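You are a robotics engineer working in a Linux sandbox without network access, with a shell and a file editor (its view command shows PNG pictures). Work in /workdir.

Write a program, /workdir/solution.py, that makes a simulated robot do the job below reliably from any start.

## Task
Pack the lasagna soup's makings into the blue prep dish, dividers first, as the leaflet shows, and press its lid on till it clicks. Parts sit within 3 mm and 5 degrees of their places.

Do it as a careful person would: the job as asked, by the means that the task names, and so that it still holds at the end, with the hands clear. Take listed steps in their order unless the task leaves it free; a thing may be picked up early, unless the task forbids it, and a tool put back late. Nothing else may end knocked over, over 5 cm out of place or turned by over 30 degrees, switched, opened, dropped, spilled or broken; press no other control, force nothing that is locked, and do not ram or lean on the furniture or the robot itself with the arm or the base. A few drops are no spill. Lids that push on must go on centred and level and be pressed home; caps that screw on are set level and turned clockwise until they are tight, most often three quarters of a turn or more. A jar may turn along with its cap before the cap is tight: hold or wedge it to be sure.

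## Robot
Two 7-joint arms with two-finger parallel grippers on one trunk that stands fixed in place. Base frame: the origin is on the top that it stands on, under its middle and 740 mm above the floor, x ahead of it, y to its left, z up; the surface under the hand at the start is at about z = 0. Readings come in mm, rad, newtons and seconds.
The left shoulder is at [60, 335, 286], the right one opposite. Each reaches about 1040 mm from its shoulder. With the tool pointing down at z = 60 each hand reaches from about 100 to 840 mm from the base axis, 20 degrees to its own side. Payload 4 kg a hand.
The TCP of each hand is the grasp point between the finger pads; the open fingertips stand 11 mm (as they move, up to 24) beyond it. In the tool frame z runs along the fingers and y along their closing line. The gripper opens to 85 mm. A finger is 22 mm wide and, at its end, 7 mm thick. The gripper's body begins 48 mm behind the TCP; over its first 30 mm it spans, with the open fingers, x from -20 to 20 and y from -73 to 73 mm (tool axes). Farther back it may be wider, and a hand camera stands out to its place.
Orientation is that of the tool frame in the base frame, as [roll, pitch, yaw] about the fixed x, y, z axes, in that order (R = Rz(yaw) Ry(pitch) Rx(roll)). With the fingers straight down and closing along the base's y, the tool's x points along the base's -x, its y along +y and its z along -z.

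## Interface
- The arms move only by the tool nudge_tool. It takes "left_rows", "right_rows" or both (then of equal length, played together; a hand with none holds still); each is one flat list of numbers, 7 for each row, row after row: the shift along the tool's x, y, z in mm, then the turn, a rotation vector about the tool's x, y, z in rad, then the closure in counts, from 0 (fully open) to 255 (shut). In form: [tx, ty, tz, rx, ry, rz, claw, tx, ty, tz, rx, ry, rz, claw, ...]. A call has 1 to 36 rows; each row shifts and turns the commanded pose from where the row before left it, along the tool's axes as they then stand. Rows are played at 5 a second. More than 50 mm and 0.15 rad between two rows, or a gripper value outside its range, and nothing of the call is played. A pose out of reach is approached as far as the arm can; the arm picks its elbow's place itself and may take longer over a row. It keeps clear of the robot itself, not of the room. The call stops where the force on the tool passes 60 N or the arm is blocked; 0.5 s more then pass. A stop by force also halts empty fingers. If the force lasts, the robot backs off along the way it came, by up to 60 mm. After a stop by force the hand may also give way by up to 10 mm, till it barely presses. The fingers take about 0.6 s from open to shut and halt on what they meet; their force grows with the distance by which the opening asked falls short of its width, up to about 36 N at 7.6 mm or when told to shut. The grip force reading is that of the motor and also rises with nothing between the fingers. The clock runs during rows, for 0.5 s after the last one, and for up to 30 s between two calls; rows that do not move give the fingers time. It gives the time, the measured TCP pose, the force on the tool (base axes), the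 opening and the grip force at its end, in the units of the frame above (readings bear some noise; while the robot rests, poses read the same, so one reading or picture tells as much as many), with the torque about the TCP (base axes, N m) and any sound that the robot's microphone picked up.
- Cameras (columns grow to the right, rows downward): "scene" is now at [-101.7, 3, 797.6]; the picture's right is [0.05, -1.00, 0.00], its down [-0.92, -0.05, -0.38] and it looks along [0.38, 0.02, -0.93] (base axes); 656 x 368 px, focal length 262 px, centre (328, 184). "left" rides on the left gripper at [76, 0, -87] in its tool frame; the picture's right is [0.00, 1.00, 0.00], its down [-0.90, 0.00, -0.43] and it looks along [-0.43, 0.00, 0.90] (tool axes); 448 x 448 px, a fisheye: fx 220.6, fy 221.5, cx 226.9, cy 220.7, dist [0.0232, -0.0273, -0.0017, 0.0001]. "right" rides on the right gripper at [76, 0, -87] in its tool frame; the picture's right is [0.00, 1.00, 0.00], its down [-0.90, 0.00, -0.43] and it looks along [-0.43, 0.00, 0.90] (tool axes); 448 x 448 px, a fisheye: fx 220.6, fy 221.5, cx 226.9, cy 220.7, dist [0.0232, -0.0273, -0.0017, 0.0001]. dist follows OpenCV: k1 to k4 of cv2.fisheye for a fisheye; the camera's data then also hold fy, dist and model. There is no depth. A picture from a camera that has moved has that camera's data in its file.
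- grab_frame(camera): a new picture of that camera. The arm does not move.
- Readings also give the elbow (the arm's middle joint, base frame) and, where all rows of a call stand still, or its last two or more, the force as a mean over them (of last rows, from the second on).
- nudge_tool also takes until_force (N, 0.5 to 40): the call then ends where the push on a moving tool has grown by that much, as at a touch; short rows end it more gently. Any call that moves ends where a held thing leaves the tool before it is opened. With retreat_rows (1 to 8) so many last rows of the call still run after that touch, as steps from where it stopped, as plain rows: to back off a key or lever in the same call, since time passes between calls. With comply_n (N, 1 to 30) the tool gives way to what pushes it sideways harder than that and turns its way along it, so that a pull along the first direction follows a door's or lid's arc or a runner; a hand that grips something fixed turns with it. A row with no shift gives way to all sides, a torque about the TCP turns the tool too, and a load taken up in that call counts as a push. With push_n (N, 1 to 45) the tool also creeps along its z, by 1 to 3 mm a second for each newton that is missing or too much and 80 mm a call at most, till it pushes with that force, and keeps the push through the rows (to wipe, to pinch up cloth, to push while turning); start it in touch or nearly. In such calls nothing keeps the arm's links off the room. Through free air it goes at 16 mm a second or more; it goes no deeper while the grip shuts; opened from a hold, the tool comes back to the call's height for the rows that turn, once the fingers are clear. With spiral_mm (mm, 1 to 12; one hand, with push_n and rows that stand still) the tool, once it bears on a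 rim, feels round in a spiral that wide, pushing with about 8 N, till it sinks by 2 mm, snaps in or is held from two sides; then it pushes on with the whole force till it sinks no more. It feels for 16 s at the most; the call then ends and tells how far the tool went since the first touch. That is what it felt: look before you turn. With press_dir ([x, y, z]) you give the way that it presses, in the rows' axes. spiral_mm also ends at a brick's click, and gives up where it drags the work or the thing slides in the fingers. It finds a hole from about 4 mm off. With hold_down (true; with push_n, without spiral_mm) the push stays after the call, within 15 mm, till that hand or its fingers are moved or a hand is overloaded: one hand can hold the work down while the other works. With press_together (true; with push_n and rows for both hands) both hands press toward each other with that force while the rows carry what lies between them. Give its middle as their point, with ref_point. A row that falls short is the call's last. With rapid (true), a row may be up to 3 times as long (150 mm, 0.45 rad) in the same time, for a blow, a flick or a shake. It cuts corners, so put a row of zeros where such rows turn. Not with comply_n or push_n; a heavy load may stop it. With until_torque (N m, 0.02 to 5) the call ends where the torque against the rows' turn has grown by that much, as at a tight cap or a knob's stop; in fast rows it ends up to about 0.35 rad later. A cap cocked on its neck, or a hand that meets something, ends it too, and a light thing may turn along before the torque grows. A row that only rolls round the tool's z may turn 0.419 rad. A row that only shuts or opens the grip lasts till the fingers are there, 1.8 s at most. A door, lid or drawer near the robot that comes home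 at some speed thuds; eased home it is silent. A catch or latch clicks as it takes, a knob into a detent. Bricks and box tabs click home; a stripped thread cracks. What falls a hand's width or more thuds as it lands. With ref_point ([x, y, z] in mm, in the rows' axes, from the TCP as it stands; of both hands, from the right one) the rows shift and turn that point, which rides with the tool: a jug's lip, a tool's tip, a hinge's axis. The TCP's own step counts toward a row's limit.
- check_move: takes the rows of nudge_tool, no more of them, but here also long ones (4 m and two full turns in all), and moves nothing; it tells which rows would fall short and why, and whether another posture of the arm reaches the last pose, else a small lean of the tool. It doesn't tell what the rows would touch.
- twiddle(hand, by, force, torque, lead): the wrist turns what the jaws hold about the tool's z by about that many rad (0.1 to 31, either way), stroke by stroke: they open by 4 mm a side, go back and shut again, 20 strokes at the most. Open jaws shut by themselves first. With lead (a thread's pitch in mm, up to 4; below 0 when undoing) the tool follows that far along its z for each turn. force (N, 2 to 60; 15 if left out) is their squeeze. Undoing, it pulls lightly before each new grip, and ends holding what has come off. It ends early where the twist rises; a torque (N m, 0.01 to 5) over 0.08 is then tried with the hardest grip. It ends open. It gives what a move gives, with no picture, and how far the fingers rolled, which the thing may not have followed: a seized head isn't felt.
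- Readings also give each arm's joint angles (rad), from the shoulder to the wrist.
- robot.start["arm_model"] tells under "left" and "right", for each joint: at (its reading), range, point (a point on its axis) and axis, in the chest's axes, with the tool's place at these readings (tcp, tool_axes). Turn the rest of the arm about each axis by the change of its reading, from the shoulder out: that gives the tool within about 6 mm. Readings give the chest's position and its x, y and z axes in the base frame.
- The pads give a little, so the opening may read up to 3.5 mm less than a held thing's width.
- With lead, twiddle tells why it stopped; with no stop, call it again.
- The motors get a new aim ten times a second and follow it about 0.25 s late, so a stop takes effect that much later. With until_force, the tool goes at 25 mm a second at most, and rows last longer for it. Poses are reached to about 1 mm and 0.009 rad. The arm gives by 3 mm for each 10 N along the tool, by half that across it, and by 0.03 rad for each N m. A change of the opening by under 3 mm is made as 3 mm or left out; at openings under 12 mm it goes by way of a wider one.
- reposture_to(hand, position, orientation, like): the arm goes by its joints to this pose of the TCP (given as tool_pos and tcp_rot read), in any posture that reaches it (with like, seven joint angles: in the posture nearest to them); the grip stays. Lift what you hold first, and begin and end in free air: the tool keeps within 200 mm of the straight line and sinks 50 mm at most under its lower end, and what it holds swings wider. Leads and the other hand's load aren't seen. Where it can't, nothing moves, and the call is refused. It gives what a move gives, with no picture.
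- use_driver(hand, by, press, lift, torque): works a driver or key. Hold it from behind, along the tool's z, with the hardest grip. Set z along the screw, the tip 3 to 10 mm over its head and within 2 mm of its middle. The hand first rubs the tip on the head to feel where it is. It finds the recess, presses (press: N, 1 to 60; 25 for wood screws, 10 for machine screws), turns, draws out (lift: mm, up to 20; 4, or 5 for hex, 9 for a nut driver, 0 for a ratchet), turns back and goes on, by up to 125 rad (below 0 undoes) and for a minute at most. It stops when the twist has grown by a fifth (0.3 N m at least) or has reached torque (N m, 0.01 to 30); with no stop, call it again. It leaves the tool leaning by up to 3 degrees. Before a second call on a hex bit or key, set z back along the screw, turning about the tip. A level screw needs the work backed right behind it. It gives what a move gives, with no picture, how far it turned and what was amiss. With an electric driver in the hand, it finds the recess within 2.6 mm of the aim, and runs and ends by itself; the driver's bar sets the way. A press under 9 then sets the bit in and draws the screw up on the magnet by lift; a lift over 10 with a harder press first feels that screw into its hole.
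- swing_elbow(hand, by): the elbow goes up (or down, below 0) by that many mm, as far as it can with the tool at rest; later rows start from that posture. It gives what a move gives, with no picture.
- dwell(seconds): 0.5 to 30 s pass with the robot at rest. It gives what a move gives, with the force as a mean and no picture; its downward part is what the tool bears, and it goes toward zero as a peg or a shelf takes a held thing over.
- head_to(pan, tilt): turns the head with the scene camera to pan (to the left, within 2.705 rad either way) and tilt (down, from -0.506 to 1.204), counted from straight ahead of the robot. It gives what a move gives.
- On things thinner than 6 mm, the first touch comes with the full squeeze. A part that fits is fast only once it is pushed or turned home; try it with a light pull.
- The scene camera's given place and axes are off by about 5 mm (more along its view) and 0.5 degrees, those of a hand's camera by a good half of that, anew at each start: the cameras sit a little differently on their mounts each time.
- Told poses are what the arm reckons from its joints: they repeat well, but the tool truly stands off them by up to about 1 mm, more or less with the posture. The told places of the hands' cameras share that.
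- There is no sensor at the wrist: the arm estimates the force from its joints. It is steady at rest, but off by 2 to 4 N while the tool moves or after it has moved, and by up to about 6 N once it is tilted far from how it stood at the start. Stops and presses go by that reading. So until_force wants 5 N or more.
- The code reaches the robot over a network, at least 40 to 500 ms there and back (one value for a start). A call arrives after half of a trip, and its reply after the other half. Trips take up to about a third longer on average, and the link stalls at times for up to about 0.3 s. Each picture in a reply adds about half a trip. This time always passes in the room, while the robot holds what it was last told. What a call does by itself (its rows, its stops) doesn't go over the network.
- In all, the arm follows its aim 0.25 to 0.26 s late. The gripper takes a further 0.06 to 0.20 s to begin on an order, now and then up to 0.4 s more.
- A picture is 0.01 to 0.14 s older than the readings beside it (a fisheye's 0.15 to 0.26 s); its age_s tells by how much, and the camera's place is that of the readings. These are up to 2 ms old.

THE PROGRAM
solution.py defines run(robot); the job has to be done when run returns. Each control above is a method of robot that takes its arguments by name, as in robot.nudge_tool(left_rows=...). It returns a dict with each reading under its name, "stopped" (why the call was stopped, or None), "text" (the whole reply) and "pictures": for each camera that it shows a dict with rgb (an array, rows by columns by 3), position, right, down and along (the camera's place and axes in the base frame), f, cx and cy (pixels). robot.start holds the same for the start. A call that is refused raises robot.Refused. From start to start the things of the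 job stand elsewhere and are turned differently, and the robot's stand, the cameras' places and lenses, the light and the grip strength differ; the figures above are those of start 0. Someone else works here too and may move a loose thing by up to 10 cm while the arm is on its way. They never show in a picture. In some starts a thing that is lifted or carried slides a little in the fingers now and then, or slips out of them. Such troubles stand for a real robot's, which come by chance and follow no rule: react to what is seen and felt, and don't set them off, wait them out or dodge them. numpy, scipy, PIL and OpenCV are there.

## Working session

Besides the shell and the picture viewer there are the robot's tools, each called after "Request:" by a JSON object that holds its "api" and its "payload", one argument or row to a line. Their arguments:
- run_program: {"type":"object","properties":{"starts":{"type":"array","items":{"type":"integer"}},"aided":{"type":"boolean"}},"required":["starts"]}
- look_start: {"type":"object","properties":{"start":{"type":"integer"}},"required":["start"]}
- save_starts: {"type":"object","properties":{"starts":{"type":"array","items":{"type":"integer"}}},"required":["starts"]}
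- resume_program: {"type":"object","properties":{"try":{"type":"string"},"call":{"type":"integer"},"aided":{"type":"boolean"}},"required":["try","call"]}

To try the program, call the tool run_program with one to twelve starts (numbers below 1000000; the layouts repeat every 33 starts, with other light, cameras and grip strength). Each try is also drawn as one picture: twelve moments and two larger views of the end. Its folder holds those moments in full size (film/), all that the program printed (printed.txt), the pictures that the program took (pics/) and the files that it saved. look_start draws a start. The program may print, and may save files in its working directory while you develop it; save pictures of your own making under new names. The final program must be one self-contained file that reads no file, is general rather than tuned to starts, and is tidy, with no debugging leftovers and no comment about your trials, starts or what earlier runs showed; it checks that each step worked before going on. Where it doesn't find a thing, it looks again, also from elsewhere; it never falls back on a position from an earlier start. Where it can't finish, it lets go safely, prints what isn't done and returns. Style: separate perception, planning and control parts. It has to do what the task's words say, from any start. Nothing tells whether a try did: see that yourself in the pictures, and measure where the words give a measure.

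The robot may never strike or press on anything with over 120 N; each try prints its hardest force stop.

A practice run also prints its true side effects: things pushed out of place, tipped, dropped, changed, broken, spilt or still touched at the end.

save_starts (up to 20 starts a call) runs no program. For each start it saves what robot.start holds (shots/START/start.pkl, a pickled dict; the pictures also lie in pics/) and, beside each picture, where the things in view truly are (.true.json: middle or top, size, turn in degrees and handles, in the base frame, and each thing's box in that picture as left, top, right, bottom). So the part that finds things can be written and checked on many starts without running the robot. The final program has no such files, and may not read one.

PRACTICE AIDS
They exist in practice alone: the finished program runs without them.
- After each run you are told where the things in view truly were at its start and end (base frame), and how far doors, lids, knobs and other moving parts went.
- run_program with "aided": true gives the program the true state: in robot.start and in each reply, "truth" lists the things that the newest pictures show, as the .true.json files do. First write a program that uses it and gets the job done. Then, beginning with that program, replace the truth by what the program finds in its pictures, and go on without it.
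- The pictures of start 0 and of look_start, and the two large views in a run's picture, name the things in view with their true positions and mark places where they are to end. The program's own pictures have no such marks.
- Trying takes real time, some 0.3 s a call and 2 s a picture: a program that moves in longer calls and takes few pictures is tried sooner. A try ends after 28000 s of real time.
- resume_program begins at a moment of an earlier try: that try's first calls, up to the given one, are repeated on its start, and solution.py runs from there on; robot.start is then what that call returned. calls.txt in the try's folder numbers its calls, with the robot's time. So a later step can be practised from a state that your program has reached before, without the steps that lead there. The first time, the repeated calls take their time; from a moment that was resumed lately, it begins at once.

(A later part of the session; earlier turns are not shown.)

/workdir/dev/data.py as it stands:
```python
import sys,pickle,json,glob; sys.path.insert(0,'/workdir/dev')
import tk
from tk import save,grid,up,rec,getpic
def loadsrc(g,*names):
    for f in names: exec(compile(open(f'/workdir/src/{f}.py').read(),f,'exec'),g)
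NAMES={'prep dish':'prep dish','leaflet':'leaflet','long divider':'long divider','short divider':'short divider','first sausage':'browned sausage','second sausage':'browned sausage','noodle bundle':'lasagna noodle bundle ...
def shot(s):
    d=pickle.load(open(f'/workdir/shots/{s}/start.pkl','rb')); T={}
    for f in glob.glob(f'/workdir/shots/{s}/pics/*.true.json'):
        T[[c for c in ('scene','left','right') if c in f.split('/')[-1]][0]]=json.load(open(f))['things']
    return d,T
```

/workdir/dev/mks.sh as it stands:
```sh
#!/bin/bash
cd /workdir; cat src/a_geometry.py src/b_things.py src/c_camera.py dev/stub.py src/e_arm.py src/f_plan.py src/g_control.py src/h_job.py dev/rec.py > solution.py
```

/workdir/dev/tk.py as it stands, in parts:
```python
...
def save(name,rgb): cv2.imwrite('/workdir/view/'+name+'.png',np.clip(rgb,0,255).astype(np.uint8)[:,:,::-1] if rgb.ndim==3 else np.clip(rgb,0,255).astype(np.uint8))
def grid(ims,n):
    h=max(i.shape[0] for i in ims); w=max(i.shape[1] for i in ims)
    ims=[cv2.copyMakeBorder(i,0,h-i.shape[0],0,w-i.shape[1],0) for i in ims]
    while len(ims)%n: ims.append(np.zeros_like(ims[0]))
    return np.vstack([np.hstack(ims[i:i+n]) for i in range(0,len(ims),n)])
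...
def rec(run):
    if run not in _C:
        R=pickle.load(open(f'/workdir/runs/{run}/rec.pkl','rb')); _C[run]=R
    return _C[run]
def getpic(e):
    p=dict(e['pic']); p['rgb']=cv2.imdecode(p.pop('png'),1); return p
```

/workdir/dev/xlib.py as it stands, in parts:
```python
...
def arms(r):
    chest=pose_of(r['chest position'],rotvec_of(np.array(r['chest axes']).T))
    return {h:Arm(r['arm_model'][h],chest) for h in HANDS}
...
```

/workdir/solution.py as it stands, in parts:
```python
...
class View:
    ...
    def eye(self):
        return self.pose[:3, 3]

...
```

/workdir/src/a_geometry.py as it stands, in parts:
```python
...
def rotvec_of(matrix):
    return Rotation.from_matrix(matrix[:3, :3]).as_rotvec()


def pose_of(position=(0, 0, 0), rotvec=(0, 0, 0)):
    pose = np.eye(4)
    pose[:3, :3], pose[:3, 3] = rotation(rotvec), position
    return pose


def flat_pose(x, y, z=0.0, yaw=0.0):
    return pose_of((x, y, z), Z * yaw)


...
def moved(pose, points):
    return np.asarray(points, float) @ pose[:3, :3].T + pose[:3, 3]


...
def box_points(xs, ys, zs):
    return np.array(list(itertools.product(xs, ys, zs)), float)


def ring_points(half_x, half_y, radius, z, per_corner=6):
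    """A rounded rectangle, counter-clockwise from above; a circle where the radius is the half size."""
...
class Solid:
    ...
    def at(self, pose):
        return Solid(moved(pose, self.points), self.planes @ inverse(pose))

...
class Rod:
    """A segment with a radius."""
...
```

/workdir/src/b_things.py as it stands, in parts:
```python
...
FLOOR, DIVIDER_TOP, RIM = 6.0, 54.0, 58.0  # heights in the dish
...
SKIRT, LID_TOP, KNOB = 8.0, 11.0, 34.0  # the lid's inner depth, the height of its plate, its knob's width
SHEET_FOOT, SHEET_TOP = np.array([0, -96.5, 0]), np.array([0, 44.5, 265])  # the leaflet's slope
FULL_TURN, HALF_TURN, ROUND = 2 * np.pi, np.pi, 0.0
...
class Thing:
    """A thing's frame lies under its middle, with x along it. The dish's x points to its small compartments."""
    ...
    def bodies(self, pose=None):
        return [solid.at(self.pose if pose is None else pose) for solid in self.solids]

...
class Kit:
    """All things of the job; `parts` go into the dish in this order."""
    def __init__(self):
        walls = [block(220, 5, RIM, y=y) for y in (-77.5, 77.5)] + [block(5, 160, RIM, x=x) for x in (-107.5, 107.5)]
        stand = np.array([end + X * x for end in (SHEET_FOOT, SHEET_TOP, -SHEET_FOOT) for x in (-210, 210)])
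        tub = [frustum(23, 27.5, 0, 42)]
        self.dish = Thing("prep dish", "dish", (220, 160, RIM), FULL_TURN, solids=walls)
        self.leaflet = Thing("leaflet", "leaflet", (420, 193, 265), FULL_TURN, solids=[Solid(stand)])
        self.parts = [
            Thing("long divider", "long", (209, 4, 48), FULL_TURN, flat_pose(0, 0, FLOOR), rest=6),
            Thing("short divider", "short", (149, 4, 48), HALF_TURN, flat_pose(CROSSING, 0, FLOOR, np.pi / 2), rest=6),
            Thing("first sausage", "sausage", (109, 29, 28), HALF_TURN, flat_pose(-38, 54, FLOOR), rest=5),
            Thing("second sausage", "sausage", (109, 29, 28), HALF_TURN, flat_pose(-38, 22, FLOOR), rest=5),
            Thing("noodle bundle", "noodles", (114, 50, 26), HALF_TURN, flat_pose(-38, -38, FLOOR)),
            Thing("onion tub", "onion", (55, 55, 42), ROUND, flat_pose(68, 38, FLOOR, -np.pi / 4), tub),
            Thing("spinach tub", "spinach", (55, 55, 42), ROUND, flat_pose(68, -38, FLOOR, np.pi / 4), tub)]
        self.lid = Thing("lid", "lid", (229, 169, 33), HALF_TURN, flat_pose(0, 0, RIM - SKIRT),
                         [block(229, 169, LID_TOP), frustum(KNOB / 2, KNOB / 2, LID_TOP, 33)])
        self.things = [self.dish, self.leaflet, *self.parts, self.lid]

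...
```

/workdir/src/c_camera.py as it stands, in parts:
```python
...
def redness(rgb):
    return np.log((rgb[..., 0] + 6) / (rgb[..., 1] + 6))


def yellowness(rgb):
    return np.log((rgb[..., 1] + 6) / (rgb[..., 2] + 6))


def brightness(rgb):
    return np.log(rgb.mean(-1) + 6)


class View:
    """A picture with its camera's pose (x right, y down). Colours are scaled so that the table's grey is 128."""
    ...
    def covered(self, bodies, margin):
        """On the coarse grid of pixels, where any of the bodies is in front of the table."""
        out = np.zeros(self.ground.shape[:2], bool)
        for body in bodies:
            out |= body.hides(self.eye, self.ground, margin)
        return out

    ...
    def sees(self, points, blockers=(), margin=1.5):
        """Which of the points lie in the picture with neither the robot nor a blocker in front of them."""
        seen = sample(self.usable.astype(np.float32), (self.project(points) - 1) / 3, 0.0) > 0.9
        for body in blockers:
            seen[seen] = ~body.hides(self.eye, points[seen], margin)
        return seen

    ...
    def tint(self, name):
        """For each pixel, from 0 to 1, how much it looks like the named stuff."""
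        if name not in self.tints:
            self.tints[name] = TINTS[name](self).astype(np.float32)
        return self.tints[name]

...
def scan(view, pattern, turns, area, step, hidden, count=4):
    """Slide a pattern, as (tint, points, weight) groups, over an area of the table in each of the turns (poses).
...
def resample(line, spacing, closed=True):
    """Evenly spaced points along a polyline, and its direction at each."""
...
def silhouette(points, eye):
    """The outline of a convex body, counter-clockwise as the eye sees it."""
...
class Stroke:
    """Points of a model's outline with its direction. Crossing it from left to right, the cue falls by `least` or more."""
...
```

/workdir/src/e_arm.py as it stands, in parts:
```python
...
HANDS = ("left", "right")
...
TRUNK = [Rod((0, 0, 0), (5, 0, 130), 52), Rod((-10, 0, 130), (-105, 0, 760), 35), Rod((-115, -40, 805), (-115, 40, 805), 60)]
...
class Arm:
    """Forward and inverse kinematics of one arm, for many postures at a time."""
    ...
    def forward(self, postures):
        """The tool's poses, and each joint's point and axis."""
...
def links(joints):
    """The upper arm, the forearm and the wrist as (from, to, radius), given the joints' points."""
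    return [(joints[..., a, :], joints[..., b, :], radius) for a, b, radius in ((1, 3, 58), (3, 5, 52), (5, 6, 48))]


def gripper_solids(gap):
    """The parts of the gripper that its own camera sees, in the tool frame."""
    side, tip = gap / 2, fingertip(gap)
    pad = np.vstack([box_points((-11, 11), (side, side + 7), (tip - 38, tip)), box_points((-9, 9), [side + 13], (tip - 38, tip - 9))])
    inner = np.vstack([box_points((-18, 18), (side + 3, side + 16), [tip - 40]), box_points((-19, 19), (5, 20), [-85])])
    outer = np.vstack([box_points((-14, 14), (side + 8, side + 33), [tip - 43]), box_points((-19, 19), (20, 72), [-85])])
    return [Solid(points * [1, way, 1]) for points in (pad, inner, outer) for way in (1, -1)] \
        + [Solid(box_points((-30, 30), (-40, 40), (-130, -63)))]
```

View /workdir/view/a.png

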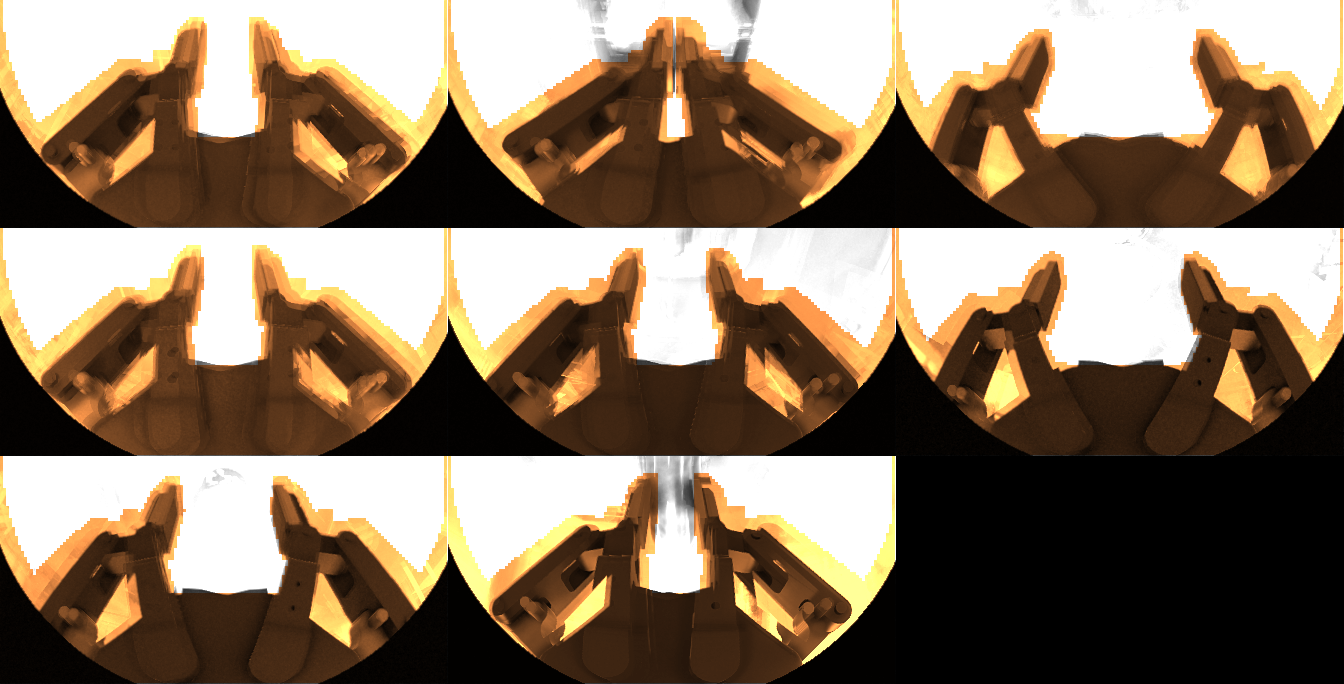

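```bash
cd /workdir; sed -i 's/(-130, -63)/(-130, -59.5)/' src/e_arm.py
python - <<'E'
s=open('src/b_things.py').read()
s=s.replace('''        self.parts = [
''','''        self.holder = Thing("divider holder", "holder", (100, 84, 20), HALF_TURN)
        self.parts = [
''')
s=s.replace("self.things = [self.dish, self.leaflet, *self.parts, self.lid]","self.things = [self.leaflet, self.dish, self.holder, *self.parts, self.lid]")
open('src/b_things.py','w').write(s)
E
cat > src/d_looks.py <<'E'

# ======================================================================================================
# Perception: what the things look like
# ======================================================================================================


def spread_along(half_x, half_y, radius, z, spacing):
    return resample(ring_points(half_x, half_y, radius, z), spacing)[0]


def circle(radius, z, count):
    angles = np.arange(count) * 2 * np.pi / count
    return np.column_stack([radius * np.cos(angles), radius * np.sin(angles), np.full(count, float(z))])


def on_sheet(across, up):
    """Points on the leaflet's page: `across` in mm from its middle, `up` from 0 at its foot to 1."""
    return np.array([SHEET_FOOT + s * (SHEET_TOP - SHEET_FOOT) + X * u for u in across for s in up])


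def divider_pattern(tint, half):
    along = np.linspace(4 - half, half - 4, 14)
    return [(tint, box_points(along, [0], (46, 34)), 0.8),
            (tint, box_points(along, (-7, 7), [48]), -0.3),
            (tint, box_points((-half - 12, -half - 6, half + 6, half + 12), [0], [46]), -0.2),
            ("wood", box_points((-36, -12, 12, 36), (14, 26, 38), [14]), 0.2)]


def tub_pattern(tint, rim):
    return [(tint, np.vstack([circle(8, 36, 5), circle(18, 38, 10)]), 0.75), (rim, circle(26, 42, 16), 0.25),
            (tint, circle(36, 42, 12), -0.6), ("wood", circle(12, 38, 6), -0.3)]


PATTERNS = {
    "leaflet": [("print", on_sheet((-165, -135, -65, -35, 35, 65, 135, 165), (0.44, 0.72)), 0.35),
                ("print", on_sheet((-115, -85, 75, 105, 135), (0.12, 0.2)), 0.35),
                ("paper", on_sheet((-190, -170, -25, 20, 185), (0.05, 0.14, 0.23)), 0.2),
                ("paper", on_sheet((130, 160, 190), [0.95]), 0.1),
                ("print", on_sheet((-190, -170, -25, 20, 185), (0.05, 0.14, 0.23)), -0.3),
                ("paper", np.vstack([on_sheet((-225, 225), (0.05, 0.15, 0.25)), on_sheet((-180, -90, 0, 90, 180), [-0.05])]), -0.2)],
    "dish": [("blue", spread_along(107, 77, 5, RIM - 2, 20), 0.6), ("blue", spread_along(100, 70, 5, 44, 30), 0.4),
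             ("blue", spread_along(119, 89, 10, RIM, 25), -0.4), ("blue", spread_along(119, 89, 10, 0, 35), -0.3)],
    "holder": [("wood", box_points((-43, -22, 0, 22, 43), (-36, -12, 0, 12, 36), [20]), 1.0),
               ("wood", spread_along(59, 51, 9, 20, 15), -0.8), ("yellow", circle(25, 20, 8), -0.4), ("red", circle(10, 20, 4), -0.4)],
    "long": divider_pattern("white", 104.5),
    "short": divider_pattern("orange", 74.5),
    "sausage": [("brown", box_points(np.linspace(-46, 46, 9), (-7, 0, 7), [16]), 1.0),
                ("brown", spread_along(61, 19, 19, 14, 12), -0.7), ("orange", box_points((-40, 0, 40), [0], [20]), -0.1)],
    "noodles": [("yellow", box_points((-50, -37, -24, 24, 37, 50), (-18, 0, 18), [26]), 0.7),
                ("red", box_points((-7, 7), (-18, 0, 18), [26]), 0.3), ("yellow", spread_along(66, 34, 9, 26, 15), -0.5)],
    "onion": tub_pattern("straw", "line"),
    "spinach": tub_pattern("green", "green"),
    "lid": [("line", spread_along(113, 83, 3, 8, 14), 0.7), ("ice", np.vstack([circle(4, 33, 3), circle(11, 32, 6)]), 0.3),
            ("line", spread_along(98, 68, 3, 8, 25), -0.25), ("line", spread_along(128, 98, 9, 8, 30), -0.25),
            ("ice", circle(32, 33, 8), -0.15)]}


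def blueness(rgb):
    return (rgb[..., 2] - rgb[..., 0]) / (rgb[..., 2] + rgb[..., 0] + 25)


def warmth(rgb):
    return -blueness(rgb)


def greenness(rgb):
    return yellowness(rgb) - redness(rgb)


def whiteness(rgb):
    return np.log(rgb.min(-1) + 10)


def iciness(rgb):
    return brightness(rgb) + 3 * np.minimum(blueness(rgb), 0.08)


def darkness(rgb):
    return -brightness(rgb)


def ball_points(centre, radius):
    return np.vstack([circle(radius * np.cos(a), radius * np.sin(a), 24) for a in np.linspace(-1.5, 1.5, 13)]) + centre


DISH_HULL = np.vstack([ring_points(110, 80, 6, 0)] + [ring_points(110 - d, 80 - d, 6 - d, RIM - 2.5 + 2.5 * np.sin(a))
                                                      for a in np.linspace(0, np.pi / 2, 5) for d in [2.5 - 2.5 * np.cos(a)]])
SAUSAGE_HULL = np.vstack([ball_points((x, 0, 14), 14.1) for x in (-40.3, 40.3)])
NOODLE_HULL = box_points((-57, 57), (-24, 24), (0, 26))
TUB_HULL = np.vstack([circle(23, 0, 48), circle(27.5, 42, 48)])
LID_HULL = np.vstack([ring_points(114.5, 84.5, 1, z) for z in (0, LID_TOP)])
KNOB_HULL = np.vstack([circle(KNOB / 2, z, 40) for z in (LID_TOP, 33)])


def contour(hull, eye, spacing, cue, least, weight=1.0):
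    return Stroke(*resample(silhouette(hull, eye), spacing), cue, least, weight)


def rim(points, eye, spacing, cue, least, weight=1.0):
    """A stroke along a level, counter-clockwise loop."""
    return Stroke(*resample(points if eye[2] > points[0, 2] else points[::-1], spacing), cue, least, weight)


def kept(stroke, which):
    return replace(stroke, points=stroke.points[which], directions=stroke.directions[which])


def dish_outline(eye):
    stroke = contour(DISH_HULL, eye, 3, blueness, 0.035)
    return [kept(stroke, stroke.points[:, 2] > RIM - 8), replace(kept(stroke, stroke.points[:, 2] <= RIM - 8), weight=0.2)]


def divider_outline(half, cue, least):
    def outline(eye):
        if abs(eye[1]) > 0.3 * abs(eye[2] - 48):
            return [contour(box_points((-half, half), (-2, 2), (0, 48)), eye, 2.5, cue, least)]
        top = np.array([(-half, -2, 48), (half, -2, 48), (half, 2, 48), (-half, 2, 48)], float)
        sides = [Stroke(*resample(top[k:k + 2], 2.0, False), cue, least) for k in (0, 2)]
        ends = [Stroke(box_points([way * half], (-0.6, 0, 0.6), [48]), np.tile(way * Y, (3, 1)), cue, least, 3.0) for way in (-1, 1)]
        return sides + ends
    return outline


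def onion_outline(eye):
    return [rim(circle(27.5, 42, 48), eye, 2, whiteness, 0.08), rim(circle(25.5, 42, 48)[::-1], eye, 2, whiteness, 0.1)]


def lid_outline(eye):
    return [contour(LID_HULL, eye, 3, iciness, 0.06), contour(KNOB_HULL, eye, 1.5, iciness, 0.08)]


OUTLINES = {
    "dish": dish_outline,
    "long": divider_outline(104.5, whiteness, 0.08),
    "short": divider_outline(74.5, warmth, 0.05),
    "sausage": lambda eye: [contour(SAUSAGE_HULL, eye, 1.5, warmth, 0.05)],
    "noodles": lambda eye: [contour(NOODLE_HULL, eye, 2, warmth, 0.07)],
    "onion": onion_outline,
    "spinach": lambda eye: [contour(TUB_HULL, eye, 2, greenness, 0.12)],
    "lid": lid_outline}
E
cat > dev/pv.py <<'E'
from data import *
import time
loadsrc(globals(),'a_geometry','b_things','c_camera','d_looks','e_arm')
np.set_printoptions(precision=2,suppress=True,linewidth=200)
a=0.445; M0=np.eye(4); M0[:3,:3]=np.column_stack([[0,1,0],[-np.cos(a),0,-np.sin(a)],[-np.sin(a),0,np.cos(a)]]); M0[:3,3]=[76.3,0,-87.3]
RUNS=['018_start0','018_start8']+[f'024_start{s}' for s in range(100,106)]
def toolof(r,h): return pose_of(r[h+'_tool_pos'],Rotation.from_euler('xyz',r[h+'_tcp_rot']).as_rotvec())
def armsof(st):
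    chest=pose_of(st['chest position'],rotvec_of(np.array(st['chest axes']).T)); return {h:Arm(st['arm_model'][h],chest) for h in HANDS}
def parts(arms,r,cam):
    out=list(TRUNK[:1])+([] if cam=='scene' else TRUNK[1:])
    for h in HANDS:
        t,j,_=arms[h].forward(np.array(r[h+'_joint angles'])); out+=[arms[h].pedestal]
        if h==cam: out+=[s.at(toolof(r,h)) for s in gripper_solids(r[h+'_finger_gap'])]
        else: out+=[Rod(*l) for l in links(j[0])]+[Rod(j[0,6],t[0,:3,3],50)]
    return out
def truths(T,thing):
    return [(flat_pose(t['centre'][0],t['centre'][1],t['centre'][2]-thing.size[2]/2,np.radians(t['yaw'])),t) for t in T or [] if t['name']==NAMES[thing.name]]
E
cat > dev/s1.py <<'E'
from pv import *
def job():
    for s in range(33):
        d,T=shot(s); yield f's{s}',View(d['pictures']['scene'],None,parts(armsof(d),d,'scene')),T['scene']
    for run in RUNS:
        R=rec(run); p=R['pics'][0]; yield run,View(getpic(p),None,parts(armsof(R['start']),p['readings'],'scene')),p['truth']
for name,v,T in job():
    kit=Kit(); hidden=np.zeros_like(v.usable); out=[]; t0=time.time()
    for t in kit.things:
        per=FULL_TURN if t.shape in('long','short') else t.period
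        step=8 if t.shape=='leaflet' else 4
        n=max(1,int(per*max(t.size)/2/step/1.6))
        turns=[flat_pose(0,0,t.rest,a) for a in np.arange(n)*per/n]
        c=scan(v,PATTERNS[t.shape],turns,TABLE,step,hidden)
        tr=truths(T,t)
        def err(p): return min([np.linalg.norm((p-q)[:2,3]) for q,_ in tr] or [999])
        good=[x for x in c if err(x[1])<25]; bad=[x for x in c if err(x[1])>=60]
        seen=max([v.sees(moved(q,PATTERNS[t.shape][0][1])).mean() for q,_ in tr] or [0])
        out.append(f"{t.shape[:4]} {int(good[0][0]*100) if good else 0:2d}/{int(bad[0][0]*100) if bad else 0:2d}{'*' if err(c[0][1])>=25 and seen>.6 else ' '}v{int(seen*9.9)} e{min(err(good[0][1]),99) if good else 0:2.0f}")
        if good and t.shape not in('holder',): t.pose=good[0][1]; hidden|=v.covered(t.bodies(),1)
    print(name[-5:],'|'.join(out),round(time.time()-t0,1))
E
cd dev; python s1.py
```

```text
s0 leaf 79/59 v7 e10|dish 72/ 0 v9 e22|hold 73/70 v9 e11|long 70/53 v9 e 8|shor 77/32 v9 e 2|saus 71/71 v9 e 8|saus 59/71*v9 e 2|nood 96/34 v9 e 5|onio 93/39 v9 e 8|spin 85/18 v9 e 6|lid 61/24 v9 e11 1.4
s1 leaf 88/64 v9 e21|dish 78/ 0 v9 e 8|hold 88/68 v9 e 9|long 79/59 v9 e14|shor 64/45 v9 e16|saus 91/63 v9 e10|saus 87/63 v9 e10|nood 95/35 v9 e 7|onio 88/42 v9 e11|spin 83/16 v9 e 7|lid 73/25 v9 e 7 1.4
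s2 leaf 71/60 v7 e 8|dish 76/ 0 v9 e 4|hold 70/72*v9 e23|long 79/55 v9 e 1|shor 74/50 v9 e 6|saus 88/75 v9 e 6|saus 84/75 v9 e 7|nood 70/33 v4 e13|onio 93/40 v9 e 5|spin 81/14 v9 e 7|lid 61/19 v9 e 7 1.4
s3 leaf 78/59 v7 e 6|dish 74/ 0 v9 e10|hold 73/66 v9 e 9|long 72/54 v9 e15|shor 75/32 v9 e14|saus 88/68 v9 e15|saus 85/68 v9 e14|nood 81/35 v9 e15|onio 81/35 v9 e14|spin 92/15 v9 e 8|lid 53/29 v9 e14 1.4
s4 leaf 67/55 v6 e18|dish 78/ 0 v9 e15|hold 70/62 v9 e16|long 76/61 v9 e 6|shor 77/35 v9 e 7|saus 92/67 v9 e 7|saus 89/67 v9 e11|nood 26/26 v0 e21|onio 96/35 v9 e 4|spin 88/17 v9 e11|lid 72/24 v9 e 7 1.3
s5 leaf 89/65 v8 e20|dish 74/ 0 v9 e16|hold 73/72 v9 e16|long 79/56 v9 e15|shor 77/37 v9 e13|saus 89/68 v9 e22|saus 85/68 v9 e24|nood 95/35 v9 e20|onio 95/41 v9 e16|spin 98/17 v9 e15|lid 54/22 v9 e13 1.3
s6 leaf 81/63 v6 e13|dish 74/ 0 v9 e10|hold 75/70 v9 e 8|long 58/59*v9 e 8|shor 75/42 v9 e 3|saus 93/71 v9 e12|saus 91/71 v9 e 9|nood 94/35 v9 e 8|onio 84/50 v9 e11|spin 92/14 v9 e 7|lid 50/20 v9 e 4 1.4
s7 leaf 72/58 v6 e10|dish 73/ 0 v9 e 2|hold 69/62 v9 e12|long 71/57 v9 e 6|shor 75/28 v9 e 6|saus 90/65 v9 e 5|saus 82/65 v9 e 5|nood 93/35 v9 e 4|onio 91/38 v9 e 3|spin 95/18 v9 e 3|lid 55/30 v9 e 4 1.3
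s8 leaf 92/68 v9 e10|dish 76/ 0 v9 e10|hold 73/67 v9 e 8|long 59/59 v9 e12|shor 80/44 v9 e12|saus 92/71 v9 e14|saus 89/71 v9 e14|nood 98/37 v9 e13|onio 96/43 v9 e14|spin 87/18 v9 e13|lid 48/22 v9 e10 1.3
s9 leaf 91/63 v8 e17|dish 80/ 0 v9 e16|hold 86/64 v9 e10|long 84/57 v9 e 6|shor 78/46 v9 e11|saus 89/64 v9 e12|saus 87/64 v9 e14|nood 90/39 v9 e 9|onio 89/46 v9 e10|spin 83/15 v9 e11|lid 72/21 v8 e 8 1.4
s10 leaf 62/56 v9 e 5|dish 66/50*v8 e 6|hold 86/28 v9 e 4|long 82/52 v9 e 9|shor 72/30 v9 e10|saus 62/77*v9 e10|saus  0/77*v9 e 0|nood 81/40 v9 e 3|onio 85/44 v9 e 8|spin 85/15 v9 e 4|lid 82/25 v9 e 7 1.2
s11 leaf 89/66 v9 e22|dish 79/ 0 v9 e 5|hold 70/66 v9 e 9|long  0/62*v9 e 0|shor 73/45 v8 e 7|saus 93/73 v9 e12|saus 92/73 v9 e14|nood 98/35 v9 e 9|onio 90/38 v9 e10|spin 86/15 v9 e 9|lid 64/23 v9 e12 1.3
s12 leaf 85/67 v8 e10|dish 77/ 0 v9 e 7|hold 75/58 v9 e10|long 55/62*v9 e21|shor 72/42 v9 e 6|saus 92/74 v9 e 5|saus 87/74 v9 e 5|nood 33/22 v2 e25|onio 92/36 v9 e 4|spin 89/14 v9 e 9|lid 50/22 v9 e 9 1.4
s13 leaf 90/64 v9 e13|dish 75/ 0 v9 e 8|hold 72/74*v9 e17|long  0/58*v9 e 0|shor 79/32 v9 e 8|saus 70/82*v9 e13|saus 60/82*v9 e12|nood 94/35 v9 e 8|onio 92/40 v9 e11|spin 85/15 v9 e10|lid 56/34 v9 e11 1.4
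s14 leaf 92/63 v9 e 7|dish 73/ 0 v9 e22|hold 70/54 v9 e14|long 74/62 v9 e 5|shor 79/40 v9 e 5|saus 92/62 v9 e 5|saus 90/62 v9 e 4|nood 74/36 v6 e 4|onio 93/44 v9 e 2|spin 92/16 v9 e 2|lid 74/26 v9 e 7 1.4
s15 leaf 93/62 v9 e 7|dish 74/ 0 v9 e 5|hold 73/62 v9 e 5|long 68/61 v9 e 1|shor 74/43 v9 e 7|saus 92/71 v9 e 4|saus 89/71 v9 e 4|nood 62/33 v4 e12|onio 93/36 v9 e 3|spin 94/16 v9 e 4|lid 60/21 v9 e 6 1.3
s16 leaf 83/62 v7 e 5|dish 78/ 0 v9 e 8|hold 73/66 v9 e 1|long 76/54 v9 e 1|shor 73/38 v9 e10|saus 87/67 v9 e 3|saus 84/67 v9 e 4|nood 96/35 v9 e 4|onio 97/41 v9 e 4|spin 86/17 v9 e 7|lid 76/27 v9 e 1 1.4
s17 leaf 91/59 v9 e13|dish 76/ 0 v9 e16|hold 68/66 v9 e 3|long 64/53 v9 e14|shor 76/40 v9 e 8|saus 86/59 v9 e 8|saus 85/59 v9 e 6|nood 87/34 v9 e 7|onio 94/40 v9 e10|spin 91/16 v9 e 8|lid 37/19 v7 e15 1.5
s18 leaf 81/59 v6 e17|dish 74/ 0 v9 e16|hold 70/69 v9 e15|long 78/59 v9 e12|shor 74/44 v9 e13|saus 90/67 v9 e18|saus 83/67 v9 e18|nood 95/35 v9 e14|onio 91/40 v9 e19|spin 84/15 v9 e15|lid 50/19 v9 e10 1.4
s19 leaf 77/61 v7 e 9|dish 74/ 0 v9 e 9|hold 70/73*v9 e 1|long 70/62 v9 e11|shor 68/44 v7 e 7|saus 82/74 v9 e 9|saus 79/74 v9 e 9|nood 98/35 v9 e 6|onio 89/43 v9 e 4|spin 86/15 v9 e 4|lid 75/40 v9 e15 1.4
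s20 leaf 91/63 v8 e11|dish 73/ 0 v9 e 7|hold 69/61 v9 e13|long 78/56 v9 e 6|shor 75/38 v9 e11|saus 87/71 v9 e 7|saus 84/71 v9 e10|nood 93/34 v9 e 4|onio 87/42 v9 e 8|spin 93/14 v9 e 9|lid 47/20 v5 e 7 1.3
s21 leaf 91/63 v9 e12|dish 73/ 0 v9 e 8|hold 71/72*v9 e13|long 71/51 v9 e 8|shor 76/43 v9 e 7|saus 87/59 v9 e15|saus 81/59 v9 e14|nood 88/35 v9 e 8|onio 93/43 v9 e10|spin 86/17 v9 e 9|lid 64/24 v9 e11 1.3
s22 leaf 78/64 v6 e 6|dish 75/ 0 v9 e 3|hold 73/60 v9 e19|long 75/53 v9 e 6|shor 78/42 v9 e12|saus 89/72 v9 e 2|saus 88/72 v9 e 0|nood  0/25 v0 e 0|onio 92/41 v9 e 5|spin 66/16 v7 e 2|lid 71/20 v9 e 6 1.3
s23 leaf 81/61 v6 e 1|dish 72/ 0 v9 e17|hold 71/65 v9 e19|long 82/60 v9 e 7|shor 75/28 v9 e 5|saus 82/69 v9 e12|saus 79/69 v9 e12|nood 34/24 v1 e12|onio 91/34 v9 e 7|spin 92/14 v9 e 5|lid 63/23 v9 e 6 1.4
s24 leaf 73/59 v5 e11|dish 82/ 0 v9 e15|hold 74/74*v9 e18|long 73/58 v9 e13|shor 76/48 v9 e15|saus 90/64 v9 e21|saus 84/64 v9 e21|nood 91/41 v9 e16|onio 94/37 v9 e14|spin 83/17 v9 e16|lid 65/25 v8 e15 1.4
s25 leaf 92/66 v9 e 1|dish 75/ 0 v9 e 2|hold 75/67 v9 e10|long 56/58*v7 e13|shor 70/30 v7 e12|saus 88/62 v9 e 7|saus 86/62 v9 e 6|nood 95/34 v9 e 4|onio 92/45 v9 e 1|spin 97/16 v9 e 4|lid 48/23 v8 e 4 1.4
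s26 leaf 81/61 v7 e17|dish 77/48 v9 e11|hold 77/70 v9 e18|long  0/60*v9 e 0|shor 75/44 v9 e 9|saus 88/76 v9 e12|saus 85/76 v9 e10|nood  0/25 v0 e 0|onio 91/42 v9 e11|spin 89/14 v9 e12|lid 55/23 v9 e 4 1.4
s27 leaf 91/63 v9 e13|dish 75/ 0 v9 e 6|hold 74/68 v9 e 3|long 62/60 v9 e15|shor 76/48 v9 e 4|saus 91/69 v9 e 7|saus 88/69 v9 e 5|nood 94/36 v9 e 2|onio 83/37 v9 e 3|spin 86/16 v9 e 8|lid 63/32 v9 e11 1.4
s28 leaf 89/64 v8 e11|dish 80/ 0 v9 e11|hold 71/60 v9 e16|long 76/60 v9 e 4|shor 74/48 v9 e 7|saus 89/65 v9 e 7|saus 88/65 v9 e 8|nood 55/35 v6 e 6|onio 89/43 v9 e 4|spin 89/15 v9 e10|lid 68/23 v9 e 7 1.4
s29 leaf 82/67 v8 e25|dish 83/ 0 v9 e16|hold 70/73*v9 e21|long 72/51 v9 e 7|shor 78/35 v9 e13|saus 82/71 v9 e17|saus 77/71 v9 e17|nood 90/37 v9 e15|onio 85/38 v9 e13|spin 85/14 v9 e18|lid 57/19 v9 e17 1.3
s30 leaf 88/60 v9 e16|dish 76/ 0 v9 e16|hold 70/67 v9 e10|long 76/60 v9 e15|shor 76/37 v9 e 7|saus 94/67 v9 e21|saus 90/67 v9 e21|nood 98/35 v9 e17|onio 95/27 v9 e17|spin 96/18 v9 e11|lid 77/25 v9 e15 1.4
s31 leaf 88/67 v8 e 5|dish 76/ 0 v9 e14|hold 74/75*v9 e10|long 52/54*v8 e 8|shor 75/29 v9 e21|saus 69/61 v9 e13|saus 65/61 v9 e12|nood 98/35 v9 e 8|onio 95/40 v9 e 8|spin 85/17 v9 e 6|lid 60/23 v5 e13 1.3
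s32 leaf 75/59 v7 e13|dish 78/ 0 v9 e 3|hold 71/65 v9 e19|long 65/59 v9 e 4|shor 77/41 v9 e 9|saus 93/70 v9 e 4|saus 90/70 v9 e 4|nood 98/35 v9 e 5|onio 96/42 v9 e 2|spin 95/18 v9 e 7|lid 67/22 v9 e 5 1.5
tart0 leaf  0/94 v0 e 0|dish 74/ 0 v9 e 6|hold  0/71 v0 e 0|long 72/59 v9 e 5|shor 78/25 v9 e 2|saus 70/72*v9 e 4|saus 60/72*v9 e 2|nood 98/34 v9 e 8|onio 91/45 v9 e 4|spin 84/35 v9 e 6|lid 59/35 v9 e14 1.4
tart8 leaf  0/94 v0 e 0|dish 75/ 0 v9 e10|hold  0/71 v0 e 0|long 63/60 v9 e12|shor 83/44 v9 e12|saus 93/68 v9 e13|saus 87/68 v9 e13|nood 95/38 v9 e12|onio 96/47 v9 e14|spin 88/36 v9 e11|lid 47/37 v9 e 7 1.4
rt100 leaf  0/92 v0 e 0|dish 81/ 0 v9 e12|hold  0/66 v0 e 0|long 61/59 v9 e 5|shor 45/32*v9 e10|saus 92/46 v9 e 6|saus 90/46 v9 e 6|nood 93/35 v9 e 4|onio 89/50 v9 e 8|spin 83/40 v9 e10|lid 39/38 v9 e10 1.4
rt101 leaf  0/92 v0 e 0|dish 77/ 0 v9 e 8|hold  0/72 v0 e 0|long 80/59 v9 e 6|shor 75/50 v9 e 1|saus 88/71 v9 e 8|saus 81/71 v9 e 6|nood 82/39 v7 e 6|onio 92/46 v9 e 6|spin 81/41 v9 e 8|lid 59/39 v9 e15 1.3
rt102 leaf  0/93 v0 e 0|dish 74/ 0 v9 e10|hold  0/81 v0 e 0|long  0/58*v9 e 0|shor 73/43 v9 e 6|saus 85/61 v9 e13|saus 81/61 v9 e14|nood 91/34 v9 e 5|onio 81/44 v9 e 7|spin 94/41 v9 e 8|lid 50/37 v9 e 9 1.3
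rt103 leaf  0/93 v0 e 0|dish 79/ 0 v9 e 7|hold  0/69 v0 e 0|long 78/60 v9 e 3|shor 78/35 v9 e 3|saus 92/71 v9 e 5|saus 88/71 v9 e 6|nood 22/23 v0 e11|onio 95/50 v9 e 4|spin 89/36 v9 e 5|lid 72/39 v9 e 2 1.3
rt104 leaf  0/92 v0 e 0|dish 74/ 0 v9 e 4|hold  0/75 v0 e 0|long 79/58 v9 e10|shor 73/44 v9 e 8|saus 90/67 v9 e 8|saus 86/67 v9 e 7|nood 96/35 v9 e 8|onio 95/46 v9 e 6|spin 97/40 v9 e 6|lid 82/37 v9 e 7 1.3
rt105 leaf  0/94 v0 e 0|dish 73/ 0 v9 e 6|hold  0/72 v0 e 0|long 63/58 v9 e 4|shor 77/45 v9 e 2|saus 92/69 v9 e 4|saus 88/69 v9 e 5|nood 93/35 v9 e 5|onio 89/44 v9 e 5|spin 94/39 v9 e 6|lid 52/38 v9 e 1 1.3
```

```bash
cd /workdir/dev; cat > s2.py <<'E'
from pv import *
ims=[]
P=[]
for s in range(33):
    d,T=shot(s); P+=[t['centre'][:2] for t in T['scene'] if t['name']!='leaflet']
P=np.array(P); print(P.min(0),P.max(0),np.hypot(*P.T).max())
for s in (0,10,13):
    d,T=shot(s); v=View(d['pictures']['scene'],None,parts(armsof(d),d,'scene'))
    ims.append(v.rgb.clip(0,255)); ims.append(255*np.dstack([v.tint('brown'),v.tint('white'),v.tint('blue')]))
save('a',grid(ims,2))
E
python s2.py
```

```text
[  -1. -531.] [778. 503.] 795.4835007717005
```

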